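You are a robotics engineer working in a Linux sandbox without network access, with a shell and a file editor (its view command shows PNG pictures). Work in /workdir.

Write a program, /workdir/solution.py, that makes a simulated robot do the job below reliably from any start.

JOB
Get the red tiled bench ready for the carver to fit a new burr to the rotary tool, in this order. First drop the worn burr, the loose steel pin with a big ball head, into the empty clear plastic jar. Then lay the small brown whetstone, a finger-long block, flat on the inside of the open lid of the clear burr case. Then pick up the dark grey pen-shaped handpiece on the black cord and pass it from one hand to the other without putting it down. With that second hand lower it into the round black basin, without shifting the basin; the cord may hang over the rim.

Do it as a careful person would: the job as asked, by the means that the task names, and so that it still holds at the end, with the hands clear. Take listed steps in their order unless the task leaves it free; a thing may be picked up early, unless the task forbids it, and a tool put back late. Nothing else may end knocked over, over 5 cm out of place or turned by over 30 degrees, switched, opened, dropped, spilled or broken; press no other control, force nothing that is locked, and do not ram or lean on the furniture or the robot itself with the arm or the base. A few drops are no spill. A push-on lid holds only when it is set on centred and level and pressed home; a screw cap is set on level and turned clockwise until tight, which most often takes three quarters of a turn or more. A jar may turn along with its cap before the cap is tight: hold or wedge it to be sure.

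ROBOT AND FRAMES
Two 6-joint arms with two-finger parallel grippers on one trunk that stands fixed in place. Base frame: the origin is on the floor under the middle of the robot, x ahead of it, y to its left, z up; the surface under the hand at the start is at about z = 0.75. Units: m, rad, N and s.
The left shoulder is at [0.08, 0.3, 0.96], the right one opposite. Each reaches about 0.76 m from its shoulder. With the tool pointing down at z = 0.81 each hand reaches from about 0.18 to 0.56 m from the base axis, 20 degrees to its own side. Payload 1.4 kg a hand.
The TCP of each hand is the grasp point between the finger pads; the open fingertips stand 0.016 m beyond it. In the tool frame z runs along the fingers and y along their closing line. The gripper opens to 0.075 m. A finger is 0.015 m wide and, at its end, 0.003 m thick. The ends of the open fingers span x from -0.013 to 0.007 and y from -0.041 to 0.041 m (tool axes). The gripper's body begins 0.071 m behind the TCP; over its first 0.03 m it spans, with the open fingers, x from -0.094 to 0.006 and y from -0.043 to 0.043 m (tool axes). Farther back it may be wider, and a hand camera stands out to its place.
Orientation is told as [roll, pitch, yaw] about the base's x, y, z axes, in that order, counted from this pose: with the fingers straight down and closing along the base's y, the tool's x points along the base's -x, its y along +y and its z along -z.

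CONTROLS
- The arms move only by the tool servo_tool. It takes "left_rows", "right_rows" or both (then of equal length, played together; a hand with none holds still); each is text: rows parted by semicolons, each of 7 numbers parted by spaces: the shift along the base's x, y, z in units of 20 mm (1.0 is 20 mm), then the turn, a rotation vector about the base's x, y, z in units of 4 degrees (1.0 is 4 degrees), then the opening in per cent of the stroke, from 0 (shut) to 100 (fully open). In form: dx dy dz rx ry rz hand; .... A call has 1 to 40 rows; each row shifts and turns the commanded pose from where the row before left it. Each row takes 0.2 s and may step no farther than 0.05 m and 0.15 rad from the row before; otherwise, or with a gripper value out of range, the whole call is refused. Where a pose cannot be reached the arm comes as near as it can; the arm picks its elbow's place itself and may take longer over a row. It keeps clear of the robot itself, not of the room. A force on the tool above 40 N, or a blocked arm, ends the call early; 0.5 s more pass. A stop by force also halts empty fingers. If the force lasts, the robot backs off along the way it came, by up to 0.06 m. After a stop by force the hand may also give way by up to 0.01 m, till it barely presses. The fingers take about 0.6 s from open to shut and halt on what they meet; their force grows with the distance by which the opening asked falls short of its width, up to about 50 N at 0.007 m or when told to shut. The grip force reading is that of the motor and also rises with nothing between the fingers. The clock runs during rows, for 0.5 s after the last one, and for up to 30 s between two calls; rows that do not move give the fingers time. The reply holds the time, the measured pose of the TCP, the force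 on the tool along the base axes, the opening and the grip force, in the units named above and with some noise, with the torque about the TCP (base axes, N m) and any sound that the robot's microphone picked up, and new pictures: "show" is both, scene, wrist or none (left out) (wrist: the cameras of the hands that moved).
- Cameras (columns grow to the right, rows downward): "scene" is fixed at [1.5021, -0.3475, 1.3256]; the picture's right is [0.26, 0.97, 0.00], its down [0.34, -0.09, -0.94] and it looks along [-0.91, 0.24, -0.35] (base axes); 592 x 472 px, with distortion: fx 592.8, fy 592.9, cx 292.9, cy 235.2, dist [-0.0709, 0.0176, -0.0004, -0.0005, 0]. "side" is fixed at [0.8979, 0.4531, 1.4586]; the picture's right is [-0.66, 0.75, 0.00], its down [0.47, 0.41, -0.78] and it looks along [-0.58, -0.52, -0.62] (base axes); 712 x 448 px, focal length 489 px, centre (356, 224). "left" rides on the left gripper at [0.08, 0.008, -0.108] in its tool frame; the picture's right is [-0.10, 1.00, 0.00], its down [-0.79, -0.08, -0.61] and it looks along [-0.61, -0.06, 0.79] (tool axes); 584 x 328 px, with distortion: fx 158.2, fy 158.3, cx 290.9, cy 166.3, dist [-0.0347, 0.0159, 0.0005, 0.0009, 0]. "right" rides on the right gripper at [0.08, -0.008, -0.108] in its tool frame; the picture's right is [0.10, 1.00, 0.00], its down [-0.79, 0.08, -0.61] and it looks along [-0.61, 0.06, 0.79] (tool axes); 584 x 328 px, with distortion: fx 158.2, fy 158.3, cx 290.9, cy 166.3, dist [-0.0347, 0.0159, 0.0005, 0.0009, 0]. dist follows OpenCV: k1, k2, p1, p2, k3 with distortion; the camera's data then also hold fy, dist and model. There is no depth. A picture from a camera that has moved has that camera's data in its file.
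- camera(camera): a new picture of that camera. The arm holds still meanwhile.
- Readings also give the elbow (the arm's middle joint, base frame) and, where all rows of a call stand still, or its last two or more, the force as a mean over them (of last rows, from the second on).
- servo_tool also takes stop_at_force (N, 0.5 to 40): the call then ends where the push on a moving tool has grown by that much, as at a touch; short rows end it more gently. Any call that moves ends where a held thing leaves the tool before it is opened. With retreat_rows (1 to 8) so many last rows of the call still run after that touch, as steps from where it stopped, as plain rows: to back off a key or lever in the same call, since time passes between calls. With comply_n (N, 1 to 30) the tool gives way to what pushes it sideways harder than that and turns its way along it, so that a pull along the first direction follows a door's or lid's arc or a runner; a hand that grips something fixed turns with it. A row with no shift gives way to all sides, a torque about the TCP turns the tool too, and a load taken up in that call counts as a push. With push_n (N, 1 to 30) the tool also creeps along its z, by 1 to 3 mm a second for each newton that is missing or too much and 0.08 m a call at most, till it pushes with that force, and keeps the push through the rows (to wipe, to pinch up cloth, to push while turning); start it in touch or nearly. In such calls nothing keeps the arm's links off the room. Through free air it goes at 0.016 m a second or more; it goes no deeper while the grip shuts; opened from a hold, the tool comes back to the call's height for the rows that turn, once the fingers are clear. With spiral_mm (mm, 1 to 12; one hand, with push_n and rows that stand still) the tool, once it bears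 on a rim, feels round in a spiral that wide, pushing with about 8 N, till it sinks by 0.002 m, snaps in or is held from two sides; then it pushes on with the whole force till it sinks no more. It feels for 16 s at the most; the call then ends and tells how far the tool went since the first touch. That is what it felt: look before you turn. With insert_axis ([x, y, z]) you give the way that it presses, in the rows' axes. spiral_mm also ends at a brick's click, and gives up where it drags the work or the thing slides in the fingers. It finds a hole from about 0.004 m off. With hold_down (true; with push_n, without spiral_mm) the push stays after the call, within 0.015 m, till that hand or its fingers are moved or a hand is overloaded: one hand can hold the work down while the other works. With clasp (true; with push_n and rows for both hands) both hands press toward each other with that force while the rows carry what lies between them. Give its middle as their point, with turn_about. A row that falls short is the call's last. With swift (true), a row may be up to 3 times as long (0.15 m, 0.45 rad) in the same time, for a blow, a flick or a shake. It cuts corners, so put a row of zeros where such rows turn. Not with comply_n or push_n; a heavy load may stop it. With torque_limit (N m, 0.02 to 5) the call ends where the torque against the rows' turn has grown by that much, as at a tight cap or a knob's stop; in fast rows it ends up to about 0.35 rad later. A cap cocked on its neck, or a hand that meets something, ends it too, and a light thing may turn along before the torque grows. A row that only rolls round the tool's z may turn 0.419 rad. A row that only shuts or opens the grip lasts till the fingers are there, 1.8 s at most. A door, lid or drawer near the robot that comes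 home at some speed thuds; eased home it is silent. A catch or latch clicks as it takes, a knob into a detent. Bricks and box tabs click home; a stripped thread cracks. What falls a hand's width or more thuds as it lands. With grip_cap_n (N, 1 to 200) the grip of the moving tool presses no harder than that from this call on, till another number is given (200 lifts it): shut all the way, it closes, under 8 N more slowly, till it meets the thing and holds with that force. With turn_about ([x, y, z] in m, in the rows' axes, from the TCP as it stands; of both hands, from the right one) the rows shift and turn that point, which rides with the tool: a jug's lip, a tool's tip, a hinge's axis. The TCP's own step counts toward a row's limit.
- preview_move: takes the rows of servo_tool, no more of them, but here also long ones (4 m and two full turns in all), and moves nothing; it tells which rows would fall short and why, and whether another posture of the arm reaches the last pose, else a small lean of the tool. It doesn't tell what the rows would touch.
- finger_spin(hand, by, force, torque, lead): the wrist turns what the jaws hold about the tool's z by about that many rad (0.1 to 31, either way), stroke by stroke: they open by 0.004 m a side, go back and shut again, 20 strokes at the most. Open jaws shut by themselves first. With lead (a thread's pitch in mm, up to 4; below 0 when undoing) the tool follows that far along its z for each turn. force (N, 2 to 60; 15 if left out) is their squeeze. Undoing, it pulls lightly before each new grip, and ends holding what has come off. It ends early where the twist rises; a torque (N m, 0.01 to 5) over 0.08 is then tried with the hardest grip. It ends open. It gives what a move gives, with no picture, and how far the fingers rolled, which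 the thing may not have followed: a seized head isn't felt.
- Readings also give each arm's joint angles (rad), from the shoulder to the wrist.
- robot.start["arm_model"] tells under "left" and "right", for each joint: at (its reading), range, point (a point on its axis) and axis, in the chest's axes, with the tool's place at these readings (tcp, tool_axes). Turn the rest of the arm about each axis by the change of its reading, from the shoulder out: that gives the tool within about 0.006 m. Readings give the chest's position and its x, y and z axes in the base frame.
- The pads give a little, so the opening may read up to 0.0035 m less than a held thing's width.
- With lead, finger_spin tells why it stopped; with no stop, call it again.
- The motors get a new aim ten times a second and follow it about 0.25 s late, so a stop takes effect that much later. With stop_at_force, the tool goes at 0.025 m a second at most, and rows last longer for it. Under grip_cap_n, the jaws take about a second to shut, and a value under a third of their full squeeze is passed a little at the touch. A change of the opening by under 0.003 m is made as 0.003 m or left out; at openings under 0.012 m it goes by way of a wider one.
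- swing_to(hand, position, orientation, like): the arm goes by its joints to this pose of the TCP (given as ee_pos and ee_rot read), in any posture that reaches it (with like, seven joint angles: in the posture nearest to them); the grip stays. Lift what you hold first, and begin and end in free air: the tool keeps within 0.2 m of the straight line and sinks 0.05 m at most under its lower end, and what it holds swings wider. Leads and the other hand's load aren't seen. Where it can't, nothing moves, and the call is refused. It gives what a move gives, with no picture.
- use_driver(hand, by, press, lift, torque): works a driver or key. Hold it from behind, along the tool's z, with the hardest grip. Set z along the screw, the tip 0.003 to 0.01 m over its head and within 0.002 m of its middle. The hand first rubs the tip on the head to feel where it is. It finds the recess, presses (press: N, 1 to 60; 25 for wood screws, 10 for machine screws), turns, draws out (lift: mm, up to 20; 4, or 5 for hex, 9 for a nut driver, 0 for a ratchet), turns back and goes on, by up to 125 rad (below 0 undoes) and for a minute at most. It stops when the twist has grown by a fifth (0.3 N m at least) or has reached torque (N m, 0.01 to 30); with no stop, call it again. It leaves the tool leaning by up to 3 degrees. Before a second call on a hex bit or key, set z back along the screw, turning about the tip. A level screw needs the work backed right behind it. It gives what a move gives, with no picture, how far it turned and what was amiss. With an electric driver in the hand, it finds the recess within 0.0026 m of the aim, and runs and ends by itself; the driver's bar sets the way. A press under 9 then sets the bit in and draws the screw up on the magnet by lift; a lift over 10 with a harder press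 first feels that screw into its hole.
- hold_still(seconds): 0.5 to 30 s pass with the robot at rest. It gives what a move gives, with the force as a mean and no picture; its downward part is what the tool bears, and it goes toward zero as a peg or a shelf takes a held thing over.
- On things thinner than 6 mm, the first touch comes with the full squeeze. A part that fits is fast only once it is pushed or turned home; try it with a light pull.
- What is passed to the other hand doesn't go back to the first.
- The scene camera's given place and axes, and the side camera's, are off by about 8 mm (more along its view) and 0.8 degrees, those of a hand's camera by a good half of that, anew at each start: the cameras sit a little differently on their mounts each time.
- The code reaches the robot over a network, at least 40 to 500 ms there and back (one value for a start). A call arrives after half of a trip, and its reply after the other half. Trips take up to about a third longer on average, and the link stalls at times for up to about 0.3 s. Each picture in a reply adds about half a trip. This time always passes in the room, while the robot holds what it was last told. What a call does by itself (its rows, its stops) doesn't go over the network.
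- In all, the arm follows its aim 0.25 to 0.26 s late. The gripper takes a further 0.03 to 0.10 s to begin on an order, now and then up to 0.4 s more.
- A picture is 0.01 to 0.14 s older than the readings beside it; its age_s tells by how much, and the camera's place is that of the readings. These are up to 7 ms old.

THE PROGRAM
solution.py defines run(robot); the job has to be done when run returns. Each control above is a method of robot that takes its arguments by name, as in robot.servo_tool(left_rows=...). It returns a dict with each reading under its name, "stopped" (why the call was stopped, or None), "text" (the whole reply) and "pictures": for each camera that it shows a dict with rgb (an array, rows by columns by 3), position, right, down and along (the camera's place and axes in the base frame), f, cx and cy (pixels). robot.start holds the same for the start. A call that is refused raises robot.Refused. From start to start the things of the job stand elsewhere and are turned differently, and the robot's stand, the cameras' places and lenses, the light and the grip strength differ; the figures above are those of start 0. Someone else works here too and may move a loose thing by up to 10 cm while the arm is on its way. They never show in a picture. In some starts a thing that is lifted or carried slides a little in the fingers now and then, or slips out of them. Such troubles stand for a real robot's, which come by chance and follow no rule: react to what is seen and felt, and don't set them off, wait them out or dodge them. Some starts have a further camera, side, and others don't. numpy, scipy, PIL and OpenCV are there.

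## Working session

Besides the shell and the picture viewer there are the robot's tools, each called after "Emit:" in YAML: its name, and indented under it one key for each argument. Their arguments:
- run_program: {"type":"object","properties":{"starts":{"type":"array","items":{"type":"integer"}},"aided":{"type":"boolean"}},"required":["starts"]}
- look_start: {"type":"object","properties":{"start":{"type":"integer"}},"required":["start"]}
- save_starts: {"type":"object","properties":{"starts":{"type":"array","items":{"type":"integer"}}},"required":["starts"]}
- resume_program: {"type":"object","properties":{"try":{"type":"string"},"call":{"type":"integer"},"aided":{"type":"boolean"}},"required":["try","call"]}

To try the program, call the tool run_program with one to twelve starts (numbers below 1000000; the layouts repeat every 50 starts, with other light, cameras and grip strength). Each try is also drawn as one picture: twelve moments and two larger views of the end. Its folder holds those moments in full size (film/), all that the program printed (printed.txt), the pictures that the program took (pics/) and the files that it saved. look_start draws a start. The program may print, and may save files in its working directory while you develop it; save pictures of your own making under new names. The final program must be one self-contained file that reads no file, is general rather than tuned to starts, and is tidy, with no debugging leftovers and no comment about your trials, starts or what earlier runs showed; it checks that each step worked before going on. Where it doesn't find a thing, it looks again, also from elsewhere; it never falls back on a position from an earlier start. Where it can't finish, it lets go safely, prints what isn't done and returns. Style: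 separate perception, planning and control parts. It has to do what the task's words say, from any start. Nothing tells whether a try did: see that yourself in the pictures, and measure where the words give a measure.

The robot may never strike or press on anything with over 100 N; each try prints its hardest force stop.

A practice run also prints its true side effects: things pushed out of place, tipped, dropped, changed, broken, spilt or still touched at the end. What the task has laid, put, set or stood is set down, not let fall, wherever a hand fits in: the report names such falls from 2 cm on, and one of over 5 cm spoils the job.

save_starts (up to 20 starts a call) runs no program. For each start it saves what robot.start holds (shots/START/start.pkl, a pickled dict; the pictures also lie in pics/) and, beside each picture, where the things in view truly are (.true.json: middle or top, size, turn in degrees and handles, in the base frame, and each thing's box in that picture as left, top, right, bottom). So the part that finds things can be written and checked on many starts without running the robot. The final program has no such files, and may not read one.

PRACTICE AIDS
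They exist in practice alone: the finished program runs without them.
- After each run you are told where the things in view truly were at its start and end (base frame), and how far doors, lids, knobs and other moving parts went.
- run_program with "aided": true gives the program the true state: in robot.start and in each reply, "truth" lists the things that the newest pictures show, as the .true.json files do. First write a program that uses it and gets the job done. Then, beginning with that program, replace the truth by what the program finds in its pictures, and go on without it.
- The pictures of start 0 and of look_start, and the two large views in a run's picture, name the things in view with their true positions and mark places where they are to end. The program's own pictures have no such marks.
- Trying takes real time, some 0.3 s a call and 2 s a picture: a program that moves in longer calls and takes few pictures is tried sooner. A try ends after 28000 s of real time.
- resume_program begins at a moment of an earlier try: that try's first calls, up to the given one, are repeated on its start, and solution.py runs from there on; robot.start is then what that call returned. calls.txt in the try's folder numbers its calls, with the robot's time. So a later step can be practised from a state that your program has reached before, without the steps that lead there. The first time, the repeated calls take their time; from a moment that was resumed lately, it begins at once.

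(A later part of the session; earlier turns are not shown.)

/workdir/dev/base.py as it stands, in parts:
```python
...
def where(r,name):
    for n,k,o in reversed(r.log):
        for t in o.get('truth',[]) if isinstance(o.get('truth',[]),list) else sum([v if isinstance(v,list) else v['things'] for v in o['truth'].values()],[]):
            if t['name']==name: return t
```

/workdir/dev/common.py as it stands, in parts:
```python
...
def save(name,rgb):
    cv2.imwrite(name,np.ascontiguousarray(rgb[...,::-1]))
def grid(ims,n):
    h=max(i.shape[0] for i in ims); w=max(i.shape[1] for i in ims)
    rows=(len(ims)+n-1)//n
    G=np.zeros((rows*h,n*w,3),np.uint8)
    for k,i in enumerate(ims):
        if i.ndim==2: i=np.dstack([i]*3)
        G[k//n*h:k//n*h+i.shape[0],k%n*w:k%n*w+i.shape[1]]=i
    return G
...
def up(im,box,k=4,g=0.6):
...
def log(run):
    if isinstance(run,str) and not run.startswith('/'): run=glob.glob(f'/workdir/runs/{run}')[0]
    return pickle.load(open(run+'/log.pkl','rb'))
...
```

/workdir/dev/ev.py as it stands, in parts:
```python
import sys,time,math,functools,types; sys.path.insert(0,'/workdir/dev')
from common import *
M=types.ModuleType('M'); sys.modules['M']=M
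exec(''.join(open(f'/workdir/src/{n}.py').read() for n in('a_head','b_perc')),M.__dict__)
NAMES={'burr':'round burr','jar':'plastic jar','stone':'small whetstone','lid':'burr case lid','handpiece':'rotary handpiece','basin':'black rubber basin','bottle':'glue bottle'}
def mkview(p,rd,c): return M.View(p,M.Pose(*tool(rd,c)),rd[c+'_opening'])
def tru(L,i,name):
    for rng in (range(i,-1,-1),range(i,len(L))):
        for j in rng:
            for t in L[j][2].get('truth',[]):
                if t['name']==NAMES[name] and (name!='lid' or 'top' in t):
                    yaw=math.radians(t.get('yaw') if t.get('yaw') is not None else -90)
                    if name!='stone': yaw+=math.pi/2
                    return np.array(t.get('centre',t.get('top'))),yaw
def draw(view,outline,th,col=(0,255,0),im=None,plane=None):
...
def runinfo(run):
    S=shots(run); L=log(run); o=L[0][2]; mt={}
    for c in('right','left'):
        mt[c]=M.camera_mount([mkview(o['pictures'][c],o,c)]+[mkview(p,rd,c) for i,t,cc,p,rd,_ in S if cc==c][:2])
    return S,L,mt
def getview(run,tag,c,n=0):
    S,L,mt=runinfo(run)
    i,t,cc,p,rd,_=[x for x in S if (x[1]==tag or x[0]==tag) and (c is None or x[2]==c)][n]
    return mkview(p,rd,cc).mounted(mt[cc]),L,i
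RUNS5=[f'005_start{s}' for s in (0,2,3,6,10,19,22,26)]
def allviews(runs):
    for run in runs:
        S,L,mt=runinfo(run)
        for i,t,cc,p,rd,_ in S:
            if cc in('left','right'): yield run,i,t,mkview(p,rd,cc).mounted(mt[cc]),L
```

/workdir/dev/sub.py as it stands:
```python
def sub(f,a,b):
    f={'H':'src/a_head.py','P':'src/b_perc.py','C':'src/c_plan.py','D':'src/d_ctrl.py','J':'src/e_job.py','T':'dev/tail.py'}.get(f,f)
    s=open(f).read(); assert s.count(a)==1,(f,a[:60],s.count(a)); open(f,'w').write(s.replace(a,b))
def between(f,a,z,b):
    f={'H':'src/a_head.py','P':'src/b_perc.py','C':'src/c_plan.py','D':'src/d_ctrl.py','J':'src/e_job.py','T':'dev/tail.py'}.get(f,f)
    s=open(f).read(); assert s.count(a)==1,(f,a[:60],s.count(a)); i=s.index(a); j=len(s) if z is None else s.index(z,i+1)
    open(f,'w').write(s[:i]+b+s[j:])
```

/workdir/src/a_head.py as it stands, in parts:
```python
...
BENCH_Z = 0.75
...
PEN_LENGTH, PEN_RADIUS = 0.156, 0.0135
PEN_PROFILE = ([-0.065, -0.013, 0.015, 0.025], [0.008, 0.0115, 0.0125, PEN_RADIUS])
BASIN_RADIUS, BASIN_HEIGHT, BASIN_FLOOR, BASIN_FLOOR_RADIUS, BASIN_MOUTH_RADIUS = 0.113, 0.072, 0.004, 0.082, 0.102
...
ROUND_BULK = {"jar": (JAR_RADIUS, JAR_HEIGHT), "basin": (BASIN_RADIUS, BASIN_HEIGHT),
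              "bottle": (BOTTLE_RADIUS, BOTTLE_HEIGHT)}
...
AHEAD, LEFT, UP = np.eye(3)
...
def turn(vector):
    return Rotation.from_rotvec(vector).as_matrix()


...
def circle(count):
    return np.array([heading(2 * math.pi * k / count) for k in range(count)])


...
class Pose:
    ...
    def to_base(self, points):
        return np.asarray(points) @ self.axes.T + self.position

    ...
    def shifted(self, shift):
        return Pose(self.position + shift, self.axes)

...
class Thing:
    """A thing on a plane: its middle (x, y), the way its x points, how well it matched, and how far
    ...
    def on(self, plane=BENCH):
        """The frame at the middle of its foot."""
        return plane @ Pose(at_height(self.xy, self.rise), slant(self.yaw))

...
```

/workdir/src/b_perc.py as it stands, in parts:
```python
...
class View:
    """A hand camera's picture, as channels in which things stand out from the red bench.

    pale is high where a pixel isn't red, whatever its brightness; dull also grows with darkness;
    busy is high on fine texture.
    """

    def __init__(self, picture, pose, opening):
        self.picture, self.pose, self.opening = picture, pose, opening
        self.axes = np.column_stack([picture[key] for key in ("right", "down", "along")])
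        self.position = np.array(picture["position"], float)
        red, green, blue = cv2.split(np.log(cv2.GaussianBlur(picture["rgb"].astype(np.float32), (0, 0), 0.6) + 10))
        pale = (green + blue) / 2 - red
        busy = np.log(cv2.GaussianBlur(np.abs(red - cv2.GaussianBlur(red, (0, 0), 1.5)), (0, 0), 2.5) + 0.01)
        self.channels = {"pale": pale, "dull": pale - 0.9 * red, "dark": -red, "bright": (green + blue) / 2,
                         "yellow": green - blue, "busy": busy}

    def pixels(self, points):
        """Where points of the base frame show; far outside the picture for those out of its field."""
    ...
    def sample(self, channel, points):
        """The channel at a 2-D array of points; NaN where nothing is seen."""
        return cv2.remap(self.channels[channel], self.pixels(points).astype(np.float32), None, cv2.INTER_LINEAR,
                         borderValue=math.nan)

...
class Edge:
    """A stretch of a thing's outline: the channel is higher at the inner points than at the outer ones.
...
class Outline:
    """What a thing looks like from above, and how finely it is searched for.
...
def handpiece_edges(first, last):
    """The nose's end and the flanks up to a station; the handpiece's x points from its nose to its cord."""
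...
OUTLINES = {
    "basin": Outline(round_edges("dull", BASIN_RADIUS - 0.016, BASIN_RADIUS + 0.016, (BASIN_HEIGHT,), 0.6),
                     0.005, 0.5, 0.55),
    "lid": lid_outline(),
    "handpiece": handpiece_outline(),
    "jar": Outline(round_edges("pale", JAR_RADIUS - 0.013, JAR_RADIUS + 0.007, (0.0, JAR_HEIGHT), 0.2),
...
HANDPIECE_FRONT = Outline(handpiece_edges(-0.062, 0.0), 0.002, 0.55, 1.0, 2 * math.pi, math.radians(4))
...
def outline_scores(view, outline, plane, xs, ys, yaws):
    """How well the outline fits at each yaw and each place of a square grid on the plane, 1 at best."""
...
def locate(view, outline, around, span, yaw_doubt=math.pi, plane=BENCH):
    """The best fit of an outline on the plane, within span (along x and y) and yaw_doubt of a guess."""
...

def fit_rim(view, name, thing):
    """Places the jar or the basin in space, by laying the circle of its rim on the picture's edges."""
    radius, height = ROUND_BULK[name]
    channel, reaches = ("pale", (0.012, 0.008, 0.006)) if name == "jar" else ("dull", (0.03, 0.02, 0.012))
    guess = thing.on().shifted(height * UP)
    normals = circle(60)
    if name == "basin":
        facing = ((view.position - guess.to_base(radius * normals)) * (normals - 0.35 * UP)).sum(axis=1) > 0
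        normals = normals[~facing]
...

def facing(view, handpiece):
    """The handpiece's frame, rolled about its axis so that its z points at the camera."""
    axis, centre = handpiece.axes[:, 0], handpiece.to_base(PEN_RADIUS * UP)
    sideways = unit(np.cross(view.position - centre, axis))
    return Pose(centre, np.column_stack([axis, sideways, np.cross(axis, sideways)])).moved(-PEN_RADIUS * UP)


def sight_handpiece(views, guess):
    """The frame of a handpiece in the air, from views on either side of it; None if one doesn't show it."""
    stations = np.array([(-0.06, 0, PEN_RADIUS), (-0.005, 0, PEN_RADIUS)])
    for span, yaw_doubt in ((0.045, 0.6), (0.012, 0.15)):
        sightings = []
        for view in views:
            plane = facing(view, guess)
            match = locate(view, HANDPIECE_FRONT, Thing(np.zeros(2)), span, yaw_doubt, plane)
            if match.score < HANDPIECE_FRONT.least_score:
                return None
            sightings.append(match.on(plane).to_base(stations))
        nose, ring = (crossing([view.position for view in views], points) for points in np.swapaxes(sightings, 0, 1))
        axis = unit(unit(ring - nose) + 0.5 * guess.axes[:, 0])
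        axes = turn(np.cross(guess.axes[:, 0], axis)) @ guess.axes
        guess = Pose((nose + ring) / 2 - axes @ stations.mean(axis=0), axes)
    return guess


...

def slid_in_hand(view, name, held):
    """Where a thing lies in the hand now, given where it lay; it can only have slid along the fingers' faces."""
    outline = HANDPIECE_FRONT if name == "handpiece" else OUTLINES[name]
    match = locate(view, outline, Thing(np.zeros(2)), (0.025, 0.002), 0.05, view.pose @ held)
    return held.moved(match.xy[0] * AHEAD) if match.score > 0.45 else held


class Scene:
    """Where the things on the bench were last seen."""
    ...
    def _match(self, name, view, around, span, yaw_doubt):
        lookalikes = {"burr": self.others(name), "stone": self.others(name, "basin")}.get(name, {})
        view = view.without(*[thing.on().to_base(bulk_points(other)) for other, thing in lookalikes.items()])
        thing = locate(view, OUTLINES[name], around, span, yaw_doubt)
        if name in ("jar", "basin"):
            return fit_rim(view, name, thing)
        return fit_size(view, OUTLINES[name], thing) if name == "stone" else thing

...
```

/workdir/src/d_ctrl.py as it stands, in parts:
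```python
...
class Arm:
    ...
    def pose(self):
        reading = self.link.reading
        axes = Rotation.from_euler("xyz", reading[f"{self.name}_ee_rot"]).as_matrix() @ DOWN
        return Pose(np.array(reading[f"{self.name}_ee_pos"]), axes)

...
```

View /tmp/a.png

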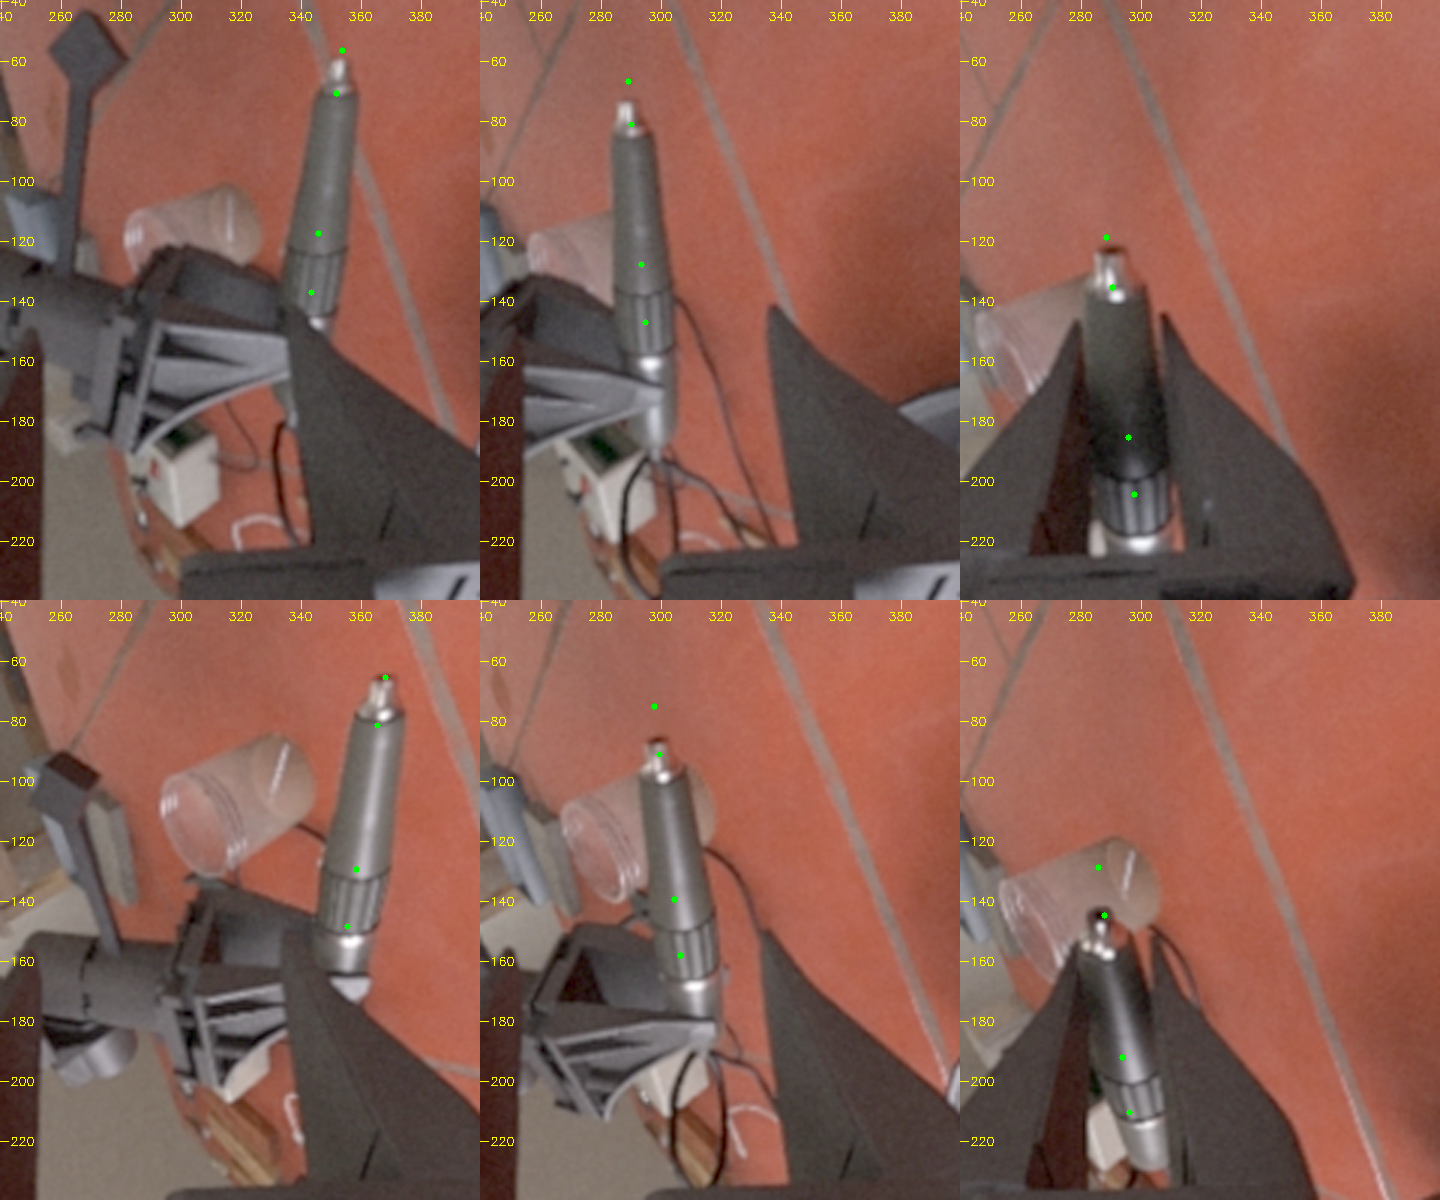

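```bash
cd /workdir && cat > /tmp/a.py <<'E'
import sys; sys.path.insert(0,'/workdir/dev')
from ev import *
np.set_printoptions(linewidth=220,suppress=True)
st=np.arange(-0.084,0.086,0.004); ys=np.arange(-0.024,0.0241,0.0002)
W=[];ims=[]
cases=[(r,'pen far') for r in RUNS5]+[('008_start50',163),('008_start56',92),('008_start50',165),('008_start56',94),('008_start50',189),('008_start56',117)]
for run,i in cases:
    v,L,i=getview(run,i,None); t=tru(L,i,'handpiece')
    rgb=cv2.GaussianBlur(v.picture['rgb'].astype(np.float32),(0,0),0.6); v.channels['grey']=(rgb[...,1]+rgb[...,2])/2-rgb[...,0]
    if t[0][2]<0.8:
        th=M.locate(v,M.OUTLINES['handpiece'],M.Thing(t[0][:2]),0.02,0.3); F=M.facing(v,th.on())
    else:
        F=M.facing(v,M.Pose(t[0],np.eye(3)).shifted(-M.PEN_RADIUS*M.UP)); F=M.locate(v,M.HANDPIECE_FRONT,M.Thing(np.zeros(2)),0.03,0.3,F).on(F)
    G=F.to_base(np.stack(np.meshgrid(st,ys,[M.PEN_RADIUS],indexing='ij'),-1)[:,:,0])
    p=v.sample('grey',G); d=p[:,8:]-p[:,:-8]; ym=ys[4:-4]
    d=np.nan_to_num(d)
    l=ym[np.where(ym<0,d,0).argmax(1)]; r=ym[np.where(ym>0,-d,0).argmax(1)]
    W.append((r-l)*500)
    G=F.to_base(np.stack(np.meshgrid(np.arange(-0.09,0.1,0.00025),np.arange(-0.016,0.016,0.00025),[M.PEN_RADIUS],indexing='ij'),-1)[:,:,0])
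    im=cv2.remap(v.picture['rgb'],v.pixels(G).astype(np.float32),None,cv2.INTER_CUBIC); im=(255*(im/255.)**0.7).astype(np.uint8)
    for s in range(-80,100,20): cv2.line(im,(0,(s+90)*4),(12,(s+90)*4),(255,255,0)); cv2.putText(im,str(s),(14,(s+90)*4+4),0,0.35,(255,255,0))
    ims.append(im)
W=np.array(W)
print((st*1000).round()); print(np.median(W[:12],0).round(1)); print(W[-2].round(1)); print(W[-1].round(1)); print(W[:,(st>-0.05)&(st<-0.015)].mean(1).round(2))
save('/tmp/a.png',np.hstack(ims))
E
python /tmp/a.py
```

```text
[-84. -80. -76. -72. -68. -64. -60. -56. -52. -48. -44. -40. -36. -32. -28. -24. -20. -16. -12.  -8.  -4.   0.   4.   8.  12.  16.  20.  24.  28.  32.  36.  40.  44.  48.  52.  56.  60.  64.  68.  72.  76.  80.  84.]
[ 6.6  6.1  5.6  6.   8.2  8.6  8.6 10.3 11.5 12.8 13.7 13.1 10.4 10.3 10.9 11.4 11.7 12.2 12.6 13.1 13.4 13.5 13.5 13.2 13.3 13.3 13.5 13.2 13.1 13.4 13.5 13.7 13.5 13.7 13.6 13.3 13.2 13.2 13.2 13.1 12.9 12.3 11.7]
[18.2 18.4  4.4  2.9  3.8  4.6  7.8  8.2  8.4  8.7  9.1  9.4  9.7  9.8 10.  10.9 11.3 11.8 11.9 12.6 13.  13.4 14.2  8.4 13.1  8.7  8.9  8.5  9.7  9.   8.   8.5  7.6  7.  11.9 14.5  7.7 10.8  9.3  8.7 12.8 12.8 12.9]
[18.3 21.7 11.4  3.4  3.9  5.3 10.9 11.8 13.1 13.5 13.4 13.4 13.  13.2 10.6 11.4 12.2 17.  17.  17.6 20.2 15.2 14.4 14.  13.4 13.9  9.6  9.7 11.3 11.3 11.6 11.7 19.2  9.7  9.9 11.4 12.3 17.2 12.7 19.9  8.9  9.   9. ]
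[12.17 12.4  12.09 12.13 11.92 12.22 12.01 11.94 11.89 12.4  11.13 12.03 10.08 13.08]
```

View /tmp/a.png

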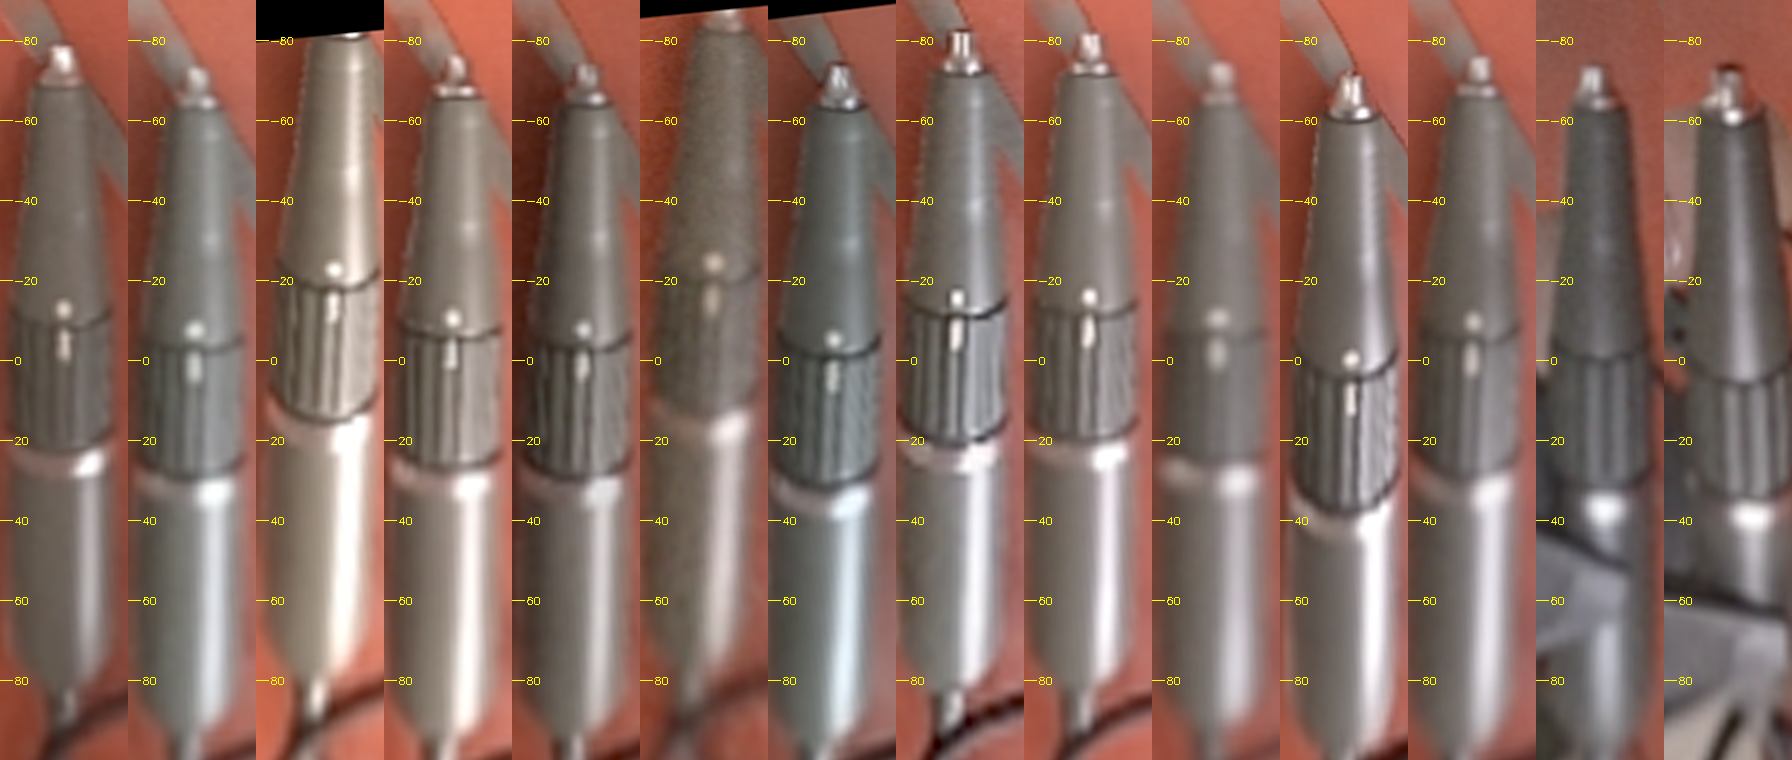

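```bash
cd /workdir && python - <<'E'
import sys; sys.path.insert(0,'dev')
from sub import *
sub('H','PEN_PROFILE = ([-0.065, -0.013, 0.015, 0.025], [0.008, 0.0115, 0.0125, PEN_RADIUS])','PEN_PROFILE = ([-0.067, -0.01, -0.004], [0.0072, 0.0128, PEN_RADIUS])')
sub('P','''    pale is high where a pixel isn't red, whatever its brightness; dull also grows with darkness;
    busy is high on fine texture.''','''    pale is high where a pixel isn't red, whatever its brightness; dull also grows with darkness;
    grey is like dull but linear, so that blur doesn't shift its edges; busy is high on fine texture.''')
sub('P','''        red, green, blue = cv2.split(np.log(cv2.GaussianBlur(picture["rgb"].astype(np.float32), (0, 0), 0.6) + 10))
''','''        smooth = cv2.GaussianBlur(picture["rgb"].astype(np.float32), (0, 0), 0.6)
        red, green, blue = cv2.split(np.log(smooth + 10))
''')
sub('P','"yellow": green - blue, "busy": busy}','"yellow": green - blue, "grey": smooth @ np.float32([-1.7, 0.5, 0.5]) / 200, "busy": busy}')
between('P','def fit_rim(','def facing(','''def fit_contour(view, channel, guess, points, normals, doubt, reaches):
    """Lays a flat contour on the picture's edges, where the channel drops along its outward normals.

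    doubt tells how far the guess of its frame may be off, along and about its axes. Returns the frame and
    the share of the points that lie on an edge.
    """
    steps = np.linspace(-1, 1, 61)

    def moved(change):
        return guess @ Pose((change * doubt)[:3], turn((change * doubt)[3:]))

    def misses(change):
        return strength * ((view.pixels(moved(change).to_base(points)) - found) * across).sum(axis=1)

    best = np.zeros(6)
    for reach in reaches:
        frame = moved(best)
        spokes = frame.to_base(points[:, None] + reach * steps[:, None] * normals[:, None])
        profile = view.sample(channel, spokes)
        drop = np.nan_to_num(profile[:, :-10] - profile[:, 10:])
        found = view.pixels(spokes[np.arange(len(points)), 5 + (drop * (1 - 0.5 * steps[5:-5] ** 2)).argmax(axis=1)])
        strength = np.clip(drop.max(axis=1) / 0.2, 0, 1) * np.isfinite(profile[:, 15:-15]).all(axis=1)
        tangent = view.pixels(frame.to_base(points + 0.001 * np.cross(UP, normals))) - view.pixels(spokes[:, 30])
        across = tangent[:, ::-1] * (1, -1) / (np.linalg.norm(tangent, axis=1, keepdims=True) + 1e-9)
        best = least_squares(lambda change: np.append(np.arcsinh(misses(change) / 0.7), change), best).x
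    return moved(best), np.mean((strength > 0.5) & (np.abs(misses(best)) < 1.5))


def fit_rim(view, name, thing):
    """Places the jar or the basin in space by the circle of its rim."""
    radius, height = ROUND_BULK[name]
    channel, reaches = ("pale", (0.012, 0.008, 0.006)) if name == "jar" else ("dull", (0.03, 0.02, 0.012))
    guess = thing.on().shifted(height * UP)
    normals = circle(60)
    if name == "basin":
        wall_shows = ((view.position - guess.to_base(radius * normals)) * (normals - 0.35 * UP)).sum(axis=1) > 0
        normals = normals[~wall_shows]
    rim, agreeing = fit_contour(view, channel, guess, radius * normals, normals, (0.02, 0.02, 0.01, 0.06, 0.06, 0), reaches)
    return Thing(rim.position[:2], 0.0, (thing.score + agreeing) / 2, rim.position[2] - BENCH_Z - height)


''')
between('P','def sight_handpiece(','def slid_in_hand(','''def sight_handpiece(view, guess, span):
    """The frame of a handpiece in the air, or None; the width of its front tells how far off it is."""
    stations = np.linspace(-0.064, 0.006, 24)
    radii = np.interp(stations, *PEN_PROFILE)
    middle = np.array([stations.mean(), 0, PEN_RADIUS])
    points = [(station, side * radius, PEN_RADIUS) for side in (-1, 1) for station, radius in zip(stations, radii)]
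    points += [(PEN_PROFILE[0][0], y, PEN_RADIUS) for y in np.linspace(-0.005, 0.005, 6)]
    normals = np.repeat([-LEFT, LEFT, -AHEAD], [len(stations), len(stations), 6], axis=0)
    plane = facing(view, guess)
    match = locate(view, HANDPIECE_FRONT, Thing(np.zeros(2)), span, 10 * span, plane)
    frame, agreeing = fit_contour(view, "grey", match.on(plane).moved(middle), points - middle, normals,
                                  (0.02, 0.01, 0.025, 0, 0.06, 0.15), (0.007, 0.005, 0.005))
    return frame.moved(-middle) if match.score >= HANDPIECE_FRONT.least_score and agreeing > 0.5 else None


''')
E
cat > /tmp/a.py <<'E'
import sys; sys.path.insert(0,'/workdir/dev')
from ev import *
ims=[]
fc=M.fit_contour
def f2(*a):
    r=fc(*a); global AG; AG=r[1]; return r
M.fit_contour=f2
for run,i in (('008_start50',187),('008_start50',189),('008_start56',115),('008_start56',117),('008_start50',165),('008_start56',94),('008_start50',163),('008_start56',92)):
    v,L,i=getview(run,i,None); t=tru(L,i,'handpiece')
    s=run[-2:]+' %d'%i
    for dz in (-0.02,0,0.02):
        g=M.Pose(t[0],np.eye(3)).shifted(-M.PEN_RADIUS*M.UP+dz*v.pose.axes[:,2])
        p=M.sight_handpiece(v,g,0.045)
        if p is None: s+=' | None %.2f'%AG; continue
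        e=(p.to_base((-0.038,0,M.PEN_RADIUS))-(t[0]-0.038*M.AHEAD))@v.pose.axes*1000
        s+=' | %s %s %.2f'%(e.round(),np.degrees(p.axes[:,0]@v.pose.axes)[1:].round(),AG)
    print(s)
    if p is not None:
        im=up(v.picture['rgb'],(250,20,380,180),3,0.6); st=np.linspace(-0.067,0.006,9)
        for sd in(-1,1):
            for u,w in v.pixels(p.to_base(np.c_[st,sd*np.interp(st,*M.PEN_PROFILE),np.full(9,M.PEN_RADIUS)])): cv2.circle(im,(int((u-250+.5)*3),int((w-20+.5)*3)),1,(0,255,0),-1)
        ims.append(im)
save('/tmp/a.png',grid(ims[:4],4))
E
python /tmp/a.py
```

```text
50 187 | [ 4. -4.  1.] [-0.  4.] 0.96 | [ 3. -3.  2.] [-0.  4.] 0.98 | [ 3. -3.  3.] [-0.  4.] 0.98
50 189 | [-0. -3.  3.] [-1.  4.] 0.93 | [-0. -3.  1.] [-1.  4.] 0.96 | [-0. -3.  1.] [-1.  4.] 0.96
56 115 | [  6.   9. -20.] [3. 7.] 0.96 | [  8.  10. -17.] [3. 6.] 0.93 | [  8.  10. -17.] [3. 6.] 0.93
56 117 | [ 4. 11.  0.] [5. 2.] 0.76 | [ -4.  11. -20.] [5. 5.] 0.78 | [ 3. 11.  6.] [5. 3.] 0.74
50 165 | [ -3.  -1. -12.] [-1. 19.] 0.85 | [ -3.  -1. -11.] [-1. 18.] 0.85 | [ -4.  -1. -10.] [-1. 18.] 0.85
56 94 | [ 0.  3. -0.] [-0.  4.] 0.91 | [0. 3. 0.] [-1.  4.] 0.91 | [-0.  3.  3.] [-1.  4.] 0.89
50 163 | [  6.  -0. -10.] [-2. 10.] 0.91 | [ 6. -0. -8.] [-2. 10.] 0.91 | [ 7. -0. -4.] [-2. 10.] 0.91
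56 92 | [-4.  4. -9.] [2. 3.] 0.91 | [-4.  4. -5.] [2. 3.] 0.87 | [-4.  4. -2.] [2. 3.] 0.81
```

View /tmp/a.png

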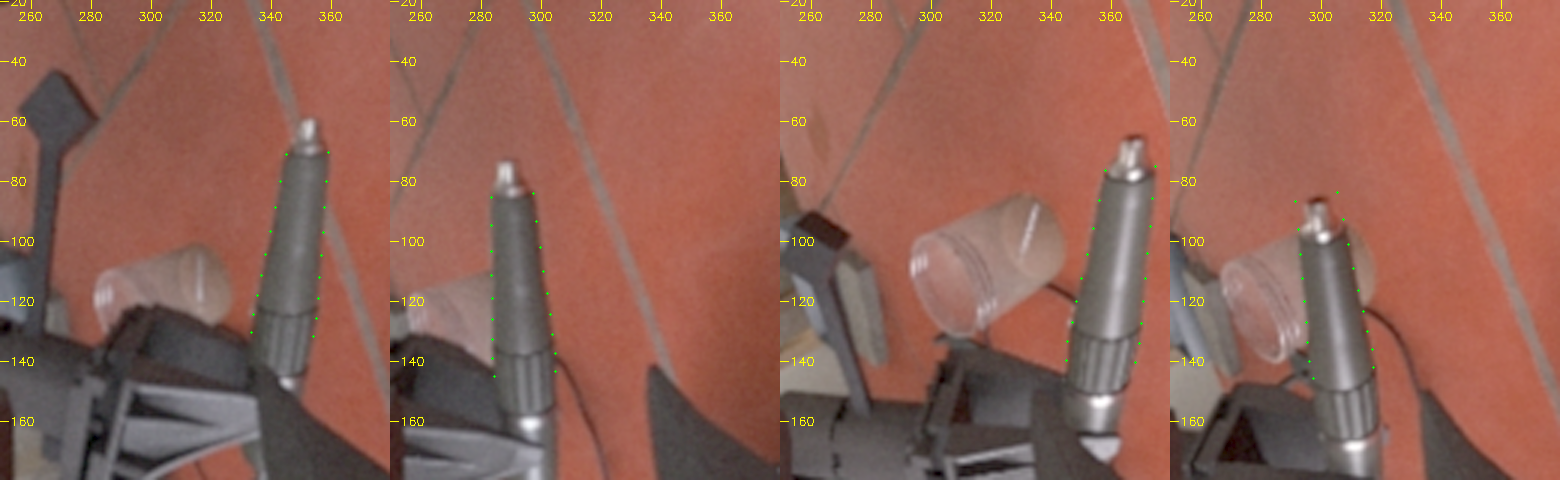

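```bash
cd /workdir && cat > /tmp/a.py <<'E'
import sys; sys.path.insert(0,'/workdir/dev')
from ev import *
ims=[]
for run,i,(x0,z0) in (('008_start50',200,(-0.041,-0.002)),('008_start56',128,(-0.041,0.012))):
    v,L,i=getview(run,i,None); print(v.picture['f'],v.picture['cx'],v.picture['cy'],runinfo(run)[2]['left'])
    im=up(v.picture['rgb'],(250,110,340,240),7,0.5)
    def dot(P,c):
        for u,w in v.pixels(v.pose.to_base(P)): cv2.circle(im,(int((u-250+.5)*7),int((w-110+.5)*7)),2,c,-1)
    st=np.array([-0.067,-0.05,-0.03,-0.011,0.018])
    for sd in(-1,1):
        dot(np.c_[x0-st,sd*np.interp(st,*M.PEN_PROFILE),np.full(5,z0)],(0,255,0))
        dot([(0.005,sd*(v.opening/2+0.001),0.016),(-0.008,sd*(v.opening/2+0.001),0.016),(-0.016,sd*(v.opening/2+0.001),0.0)],(0,255,255))
    ims.append(im)
save('/tmp/a.png',grid(ims,2))
E
python /tmp/a.py
```

```text
158.2 290.9 166.3 [-0.00219703 -0.00244011 -0.00151014]
158.2 290.9 166.3 [4.08929760e-03 6.03424396e-05 1.01419240e-03]
```

View /tmp/a.png

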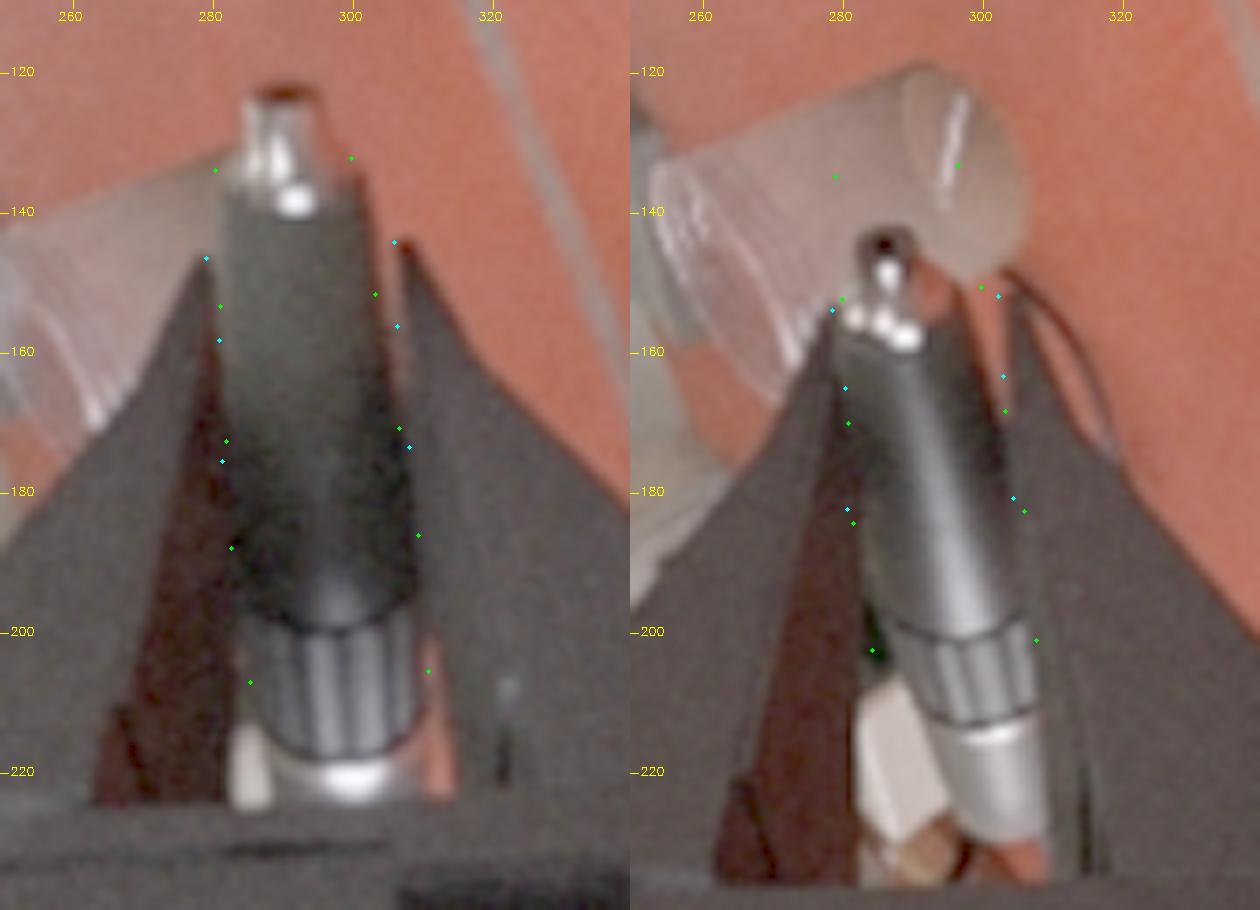

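```bash
cd /workdir && python - <<'E'
import sys; sys.path.insert(0,'dev')
from sub import *
between('P','def handpiece_edges','    for stations in np.split','''def handpiece_edges(first, last):
    """The nose's end and the flanks up to a station; the handpiece's x points from its nose to its cord."""
    level, across = (PEN_RADIUS,), np.array([(0, -1), (0, 1)])
    nose, beyond, body = (0.001 * (station * AHEAD[:2] + half * across) for station, half in ((-62, 4), (-73, 7), (-40, 6)))
    edges = [Edge("dull", nose, beyond, level, 0.4), Edge("dull", nose, body, level, 0.3, bias=0.6)]
''')
E
cat > /tmp/a2.py <<'E'
import sys; sys.path.insert(0,'/workdir/dev')
from ev import *
rows=[]
for run,i,tag,v,L in allviews(RUNS5+['008_start50','008_start56']):
    t=tru(L,i,'handpiece')
    if t is None or abs(t[0][2]-0.764)>0.003 or v.opening<0.07: continue
    uv=v.pixels(t[0][None]+np.array([[-0.08,0,0],[0.08,0,0]]))
    if not((100<uv[:,0])&(uv[:,0]<480)&(5<uv[:,1])&(uv[:,1]<200)).all() or np.linalg.norm(t[0]-v.position)>0.36: continue
    th=M.Scene()._match('handpiece',v,M.Thing(t[0][:2]),0.1,0.7)
    rows.append([th.score,*((th.xy-t[0][:2])*1000)])
    if th.score<0.75 or abs(rows[-1][1])>15: print(run,i,tag[-12:],np.round(rows[-1],2))
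R=np.array(rows); print(len(R),R.mean(0).round(2),R.std(0).round(2))
E
python /tmp/a.py; python /tmp/a2.py
```

```text
158.2 290.9 166.3 [-0.00219703 -0.00244011 -0.00151014]
158.2 290.9 166.3 [4.08929760e-03 6.03424396e-05 1.01419240e-03]
005_start26 42 jar check [  0.84 -20.21 -11.77]
008_start50 165 pick/home_in [ 0.85 25.2  -0.09]
29 [ 0.88 -0.8   0.24] [0.03 7.96 6.34]
```

```bash
cd /workdir && cat > /tmp/s.py <<'E'
import sys; sys.path.insert(0,'/workdir/dev')
from ev import *
ims=[]
fc=M.fit_contour
def f2(*a):
    r=fc(*a); global AG; AG=r[1]; return r
M.fit_contour=f2
for run,i in (('008_start50',187),('008_start50',189),('008_start56',115),('008_start56',117),('008_start50',165),('008_start56',94)):
    v,L,i=getview(run,i,None); t=tru(L,i,'handpiece')
    s=run[-2:]+' %d'%i
    for dz in (-0.02,0,0.02):
        g=M.Pose(t[0],np.eye(3)).shifted(-M.PEN_RADIUS*M.UP+dz*v.pose.axes[:,2])
        p=M.sight_handpiece(v,g,0.045)
        if p is None: s+=' | None %.2f'%AG; continue
        e=(p.to_base((-0.038,0,M.PEN_RADIUS))-(t[0]-0.038*M.AHEAD))@v.pose.axes*1000
        s+=' | %s %s %.2f'%(e.round(),np.degrees(p.axes[:,0]@v.pose.axes)[1:].round(),AG)
    print(s)
v,L,i=getview('008_start50',165,None); t=tru(L,i,'handpiece')
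o=M.OUTLINES['handpiece']
xs=t[0][0]+0.003*np.arange(-6,12); ys=t[0][1]+0.003*np.arange(-1,1)
for e in o.edges:
    print(M.outline_scores(v,M.Outline([e],0.003,0),M.BENCH,xs,ys,[0])[0,:,1].round(1))
th=M.Scene()._match('handpiece',v,M.Thing(t[0][:2]),0.1,0.7)
save('/tmp/a.png',up(draw(v,o,th),(230,0,370,200),4,0.7))
E
python /tmp/s.py
```

```text
50 187 | [ 4. -4.  1.] [-0.  4.] 0.96 | [ 3. -4.  1.] [-0.  4.] 0.98 | [ 3. -3.  2.] [-0.  4.] 0.98
50 189 | [-0. -2. -0.] [-1.  4.] 0.94 | [-0. -3.  0.] [-1.  4.] 0.93 | [-0. -3.  2.] [-1.  4.] 0.96
56 115 | [  8.  10. -17.] [3. 6.] 0.93 | [  6.   9. -20.] [3. 7.] 0.96 | [  6.   9. -20.] [3. 7.] 0.96
56 117 | [ -3.  11. -23.] [4. 5.] 0.78 | [ -3.  11. -23.] [4. 4.] 0.80 | [ -3.  11. -22.] [4. 5.] 0.80
50 165 | [ -8.  -2. -21.] [-0. 26.] 0.85 | [ -3.  -1. -12.] [-1. 19.] 0.85 | [ 3. -0. -3.] [-1. 14.] 0.89
56 94 | [ 0.  3. -0.] [-1.  4.] 0.89 | [0. 3. 1.] [-1.  4.] 0.91 | [-0.  3.  2.] [-1.  4.] 0.89
[ 0.3  0.4  0.2  0.3  1.   1.   0.8 -0.5 -0.4 -0.3 -0.3 -0.2 -0.1 -0.
 -0.  -0.   0.   0.2]
[-0.6  0.3  0.2  0.4  1.   0.9  0.9  0.9  0.9  0.9  0.9  1.   1.   1.
  1.   1.   1.   0.9]
[1.  1.  1.  1.  1.  1.  1.  1.  1.  1.  1.  1.  1.  1.  1.  1.  1.  0.9]
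[0.7 0.8 0.8 0.8 0.8 0.8 0.6 0.5 0.7 0.7 0.8 0.9 0.9 0.9 0.9 0.9 0.9 0.9]
[1.  1.  1.  1.  1.  1.  1.  1.  1.  1.  1.  1.  1.  0.9 0.9 0.9 0.9 0.9]
[0.9 0.8 0.8 0.8 0.8 0.8 0.8 0.8 0.8 0.8 0.8 0.7 0.6 0.5 0.6 0.7 0.6 0.5]
[0.5 0.6 0.7 0.6 0.4 0.1 0.  0.  0.1 0.2 0.1 0.1 0.4 0.5 0.2 0.2 0.5 0.8]
```

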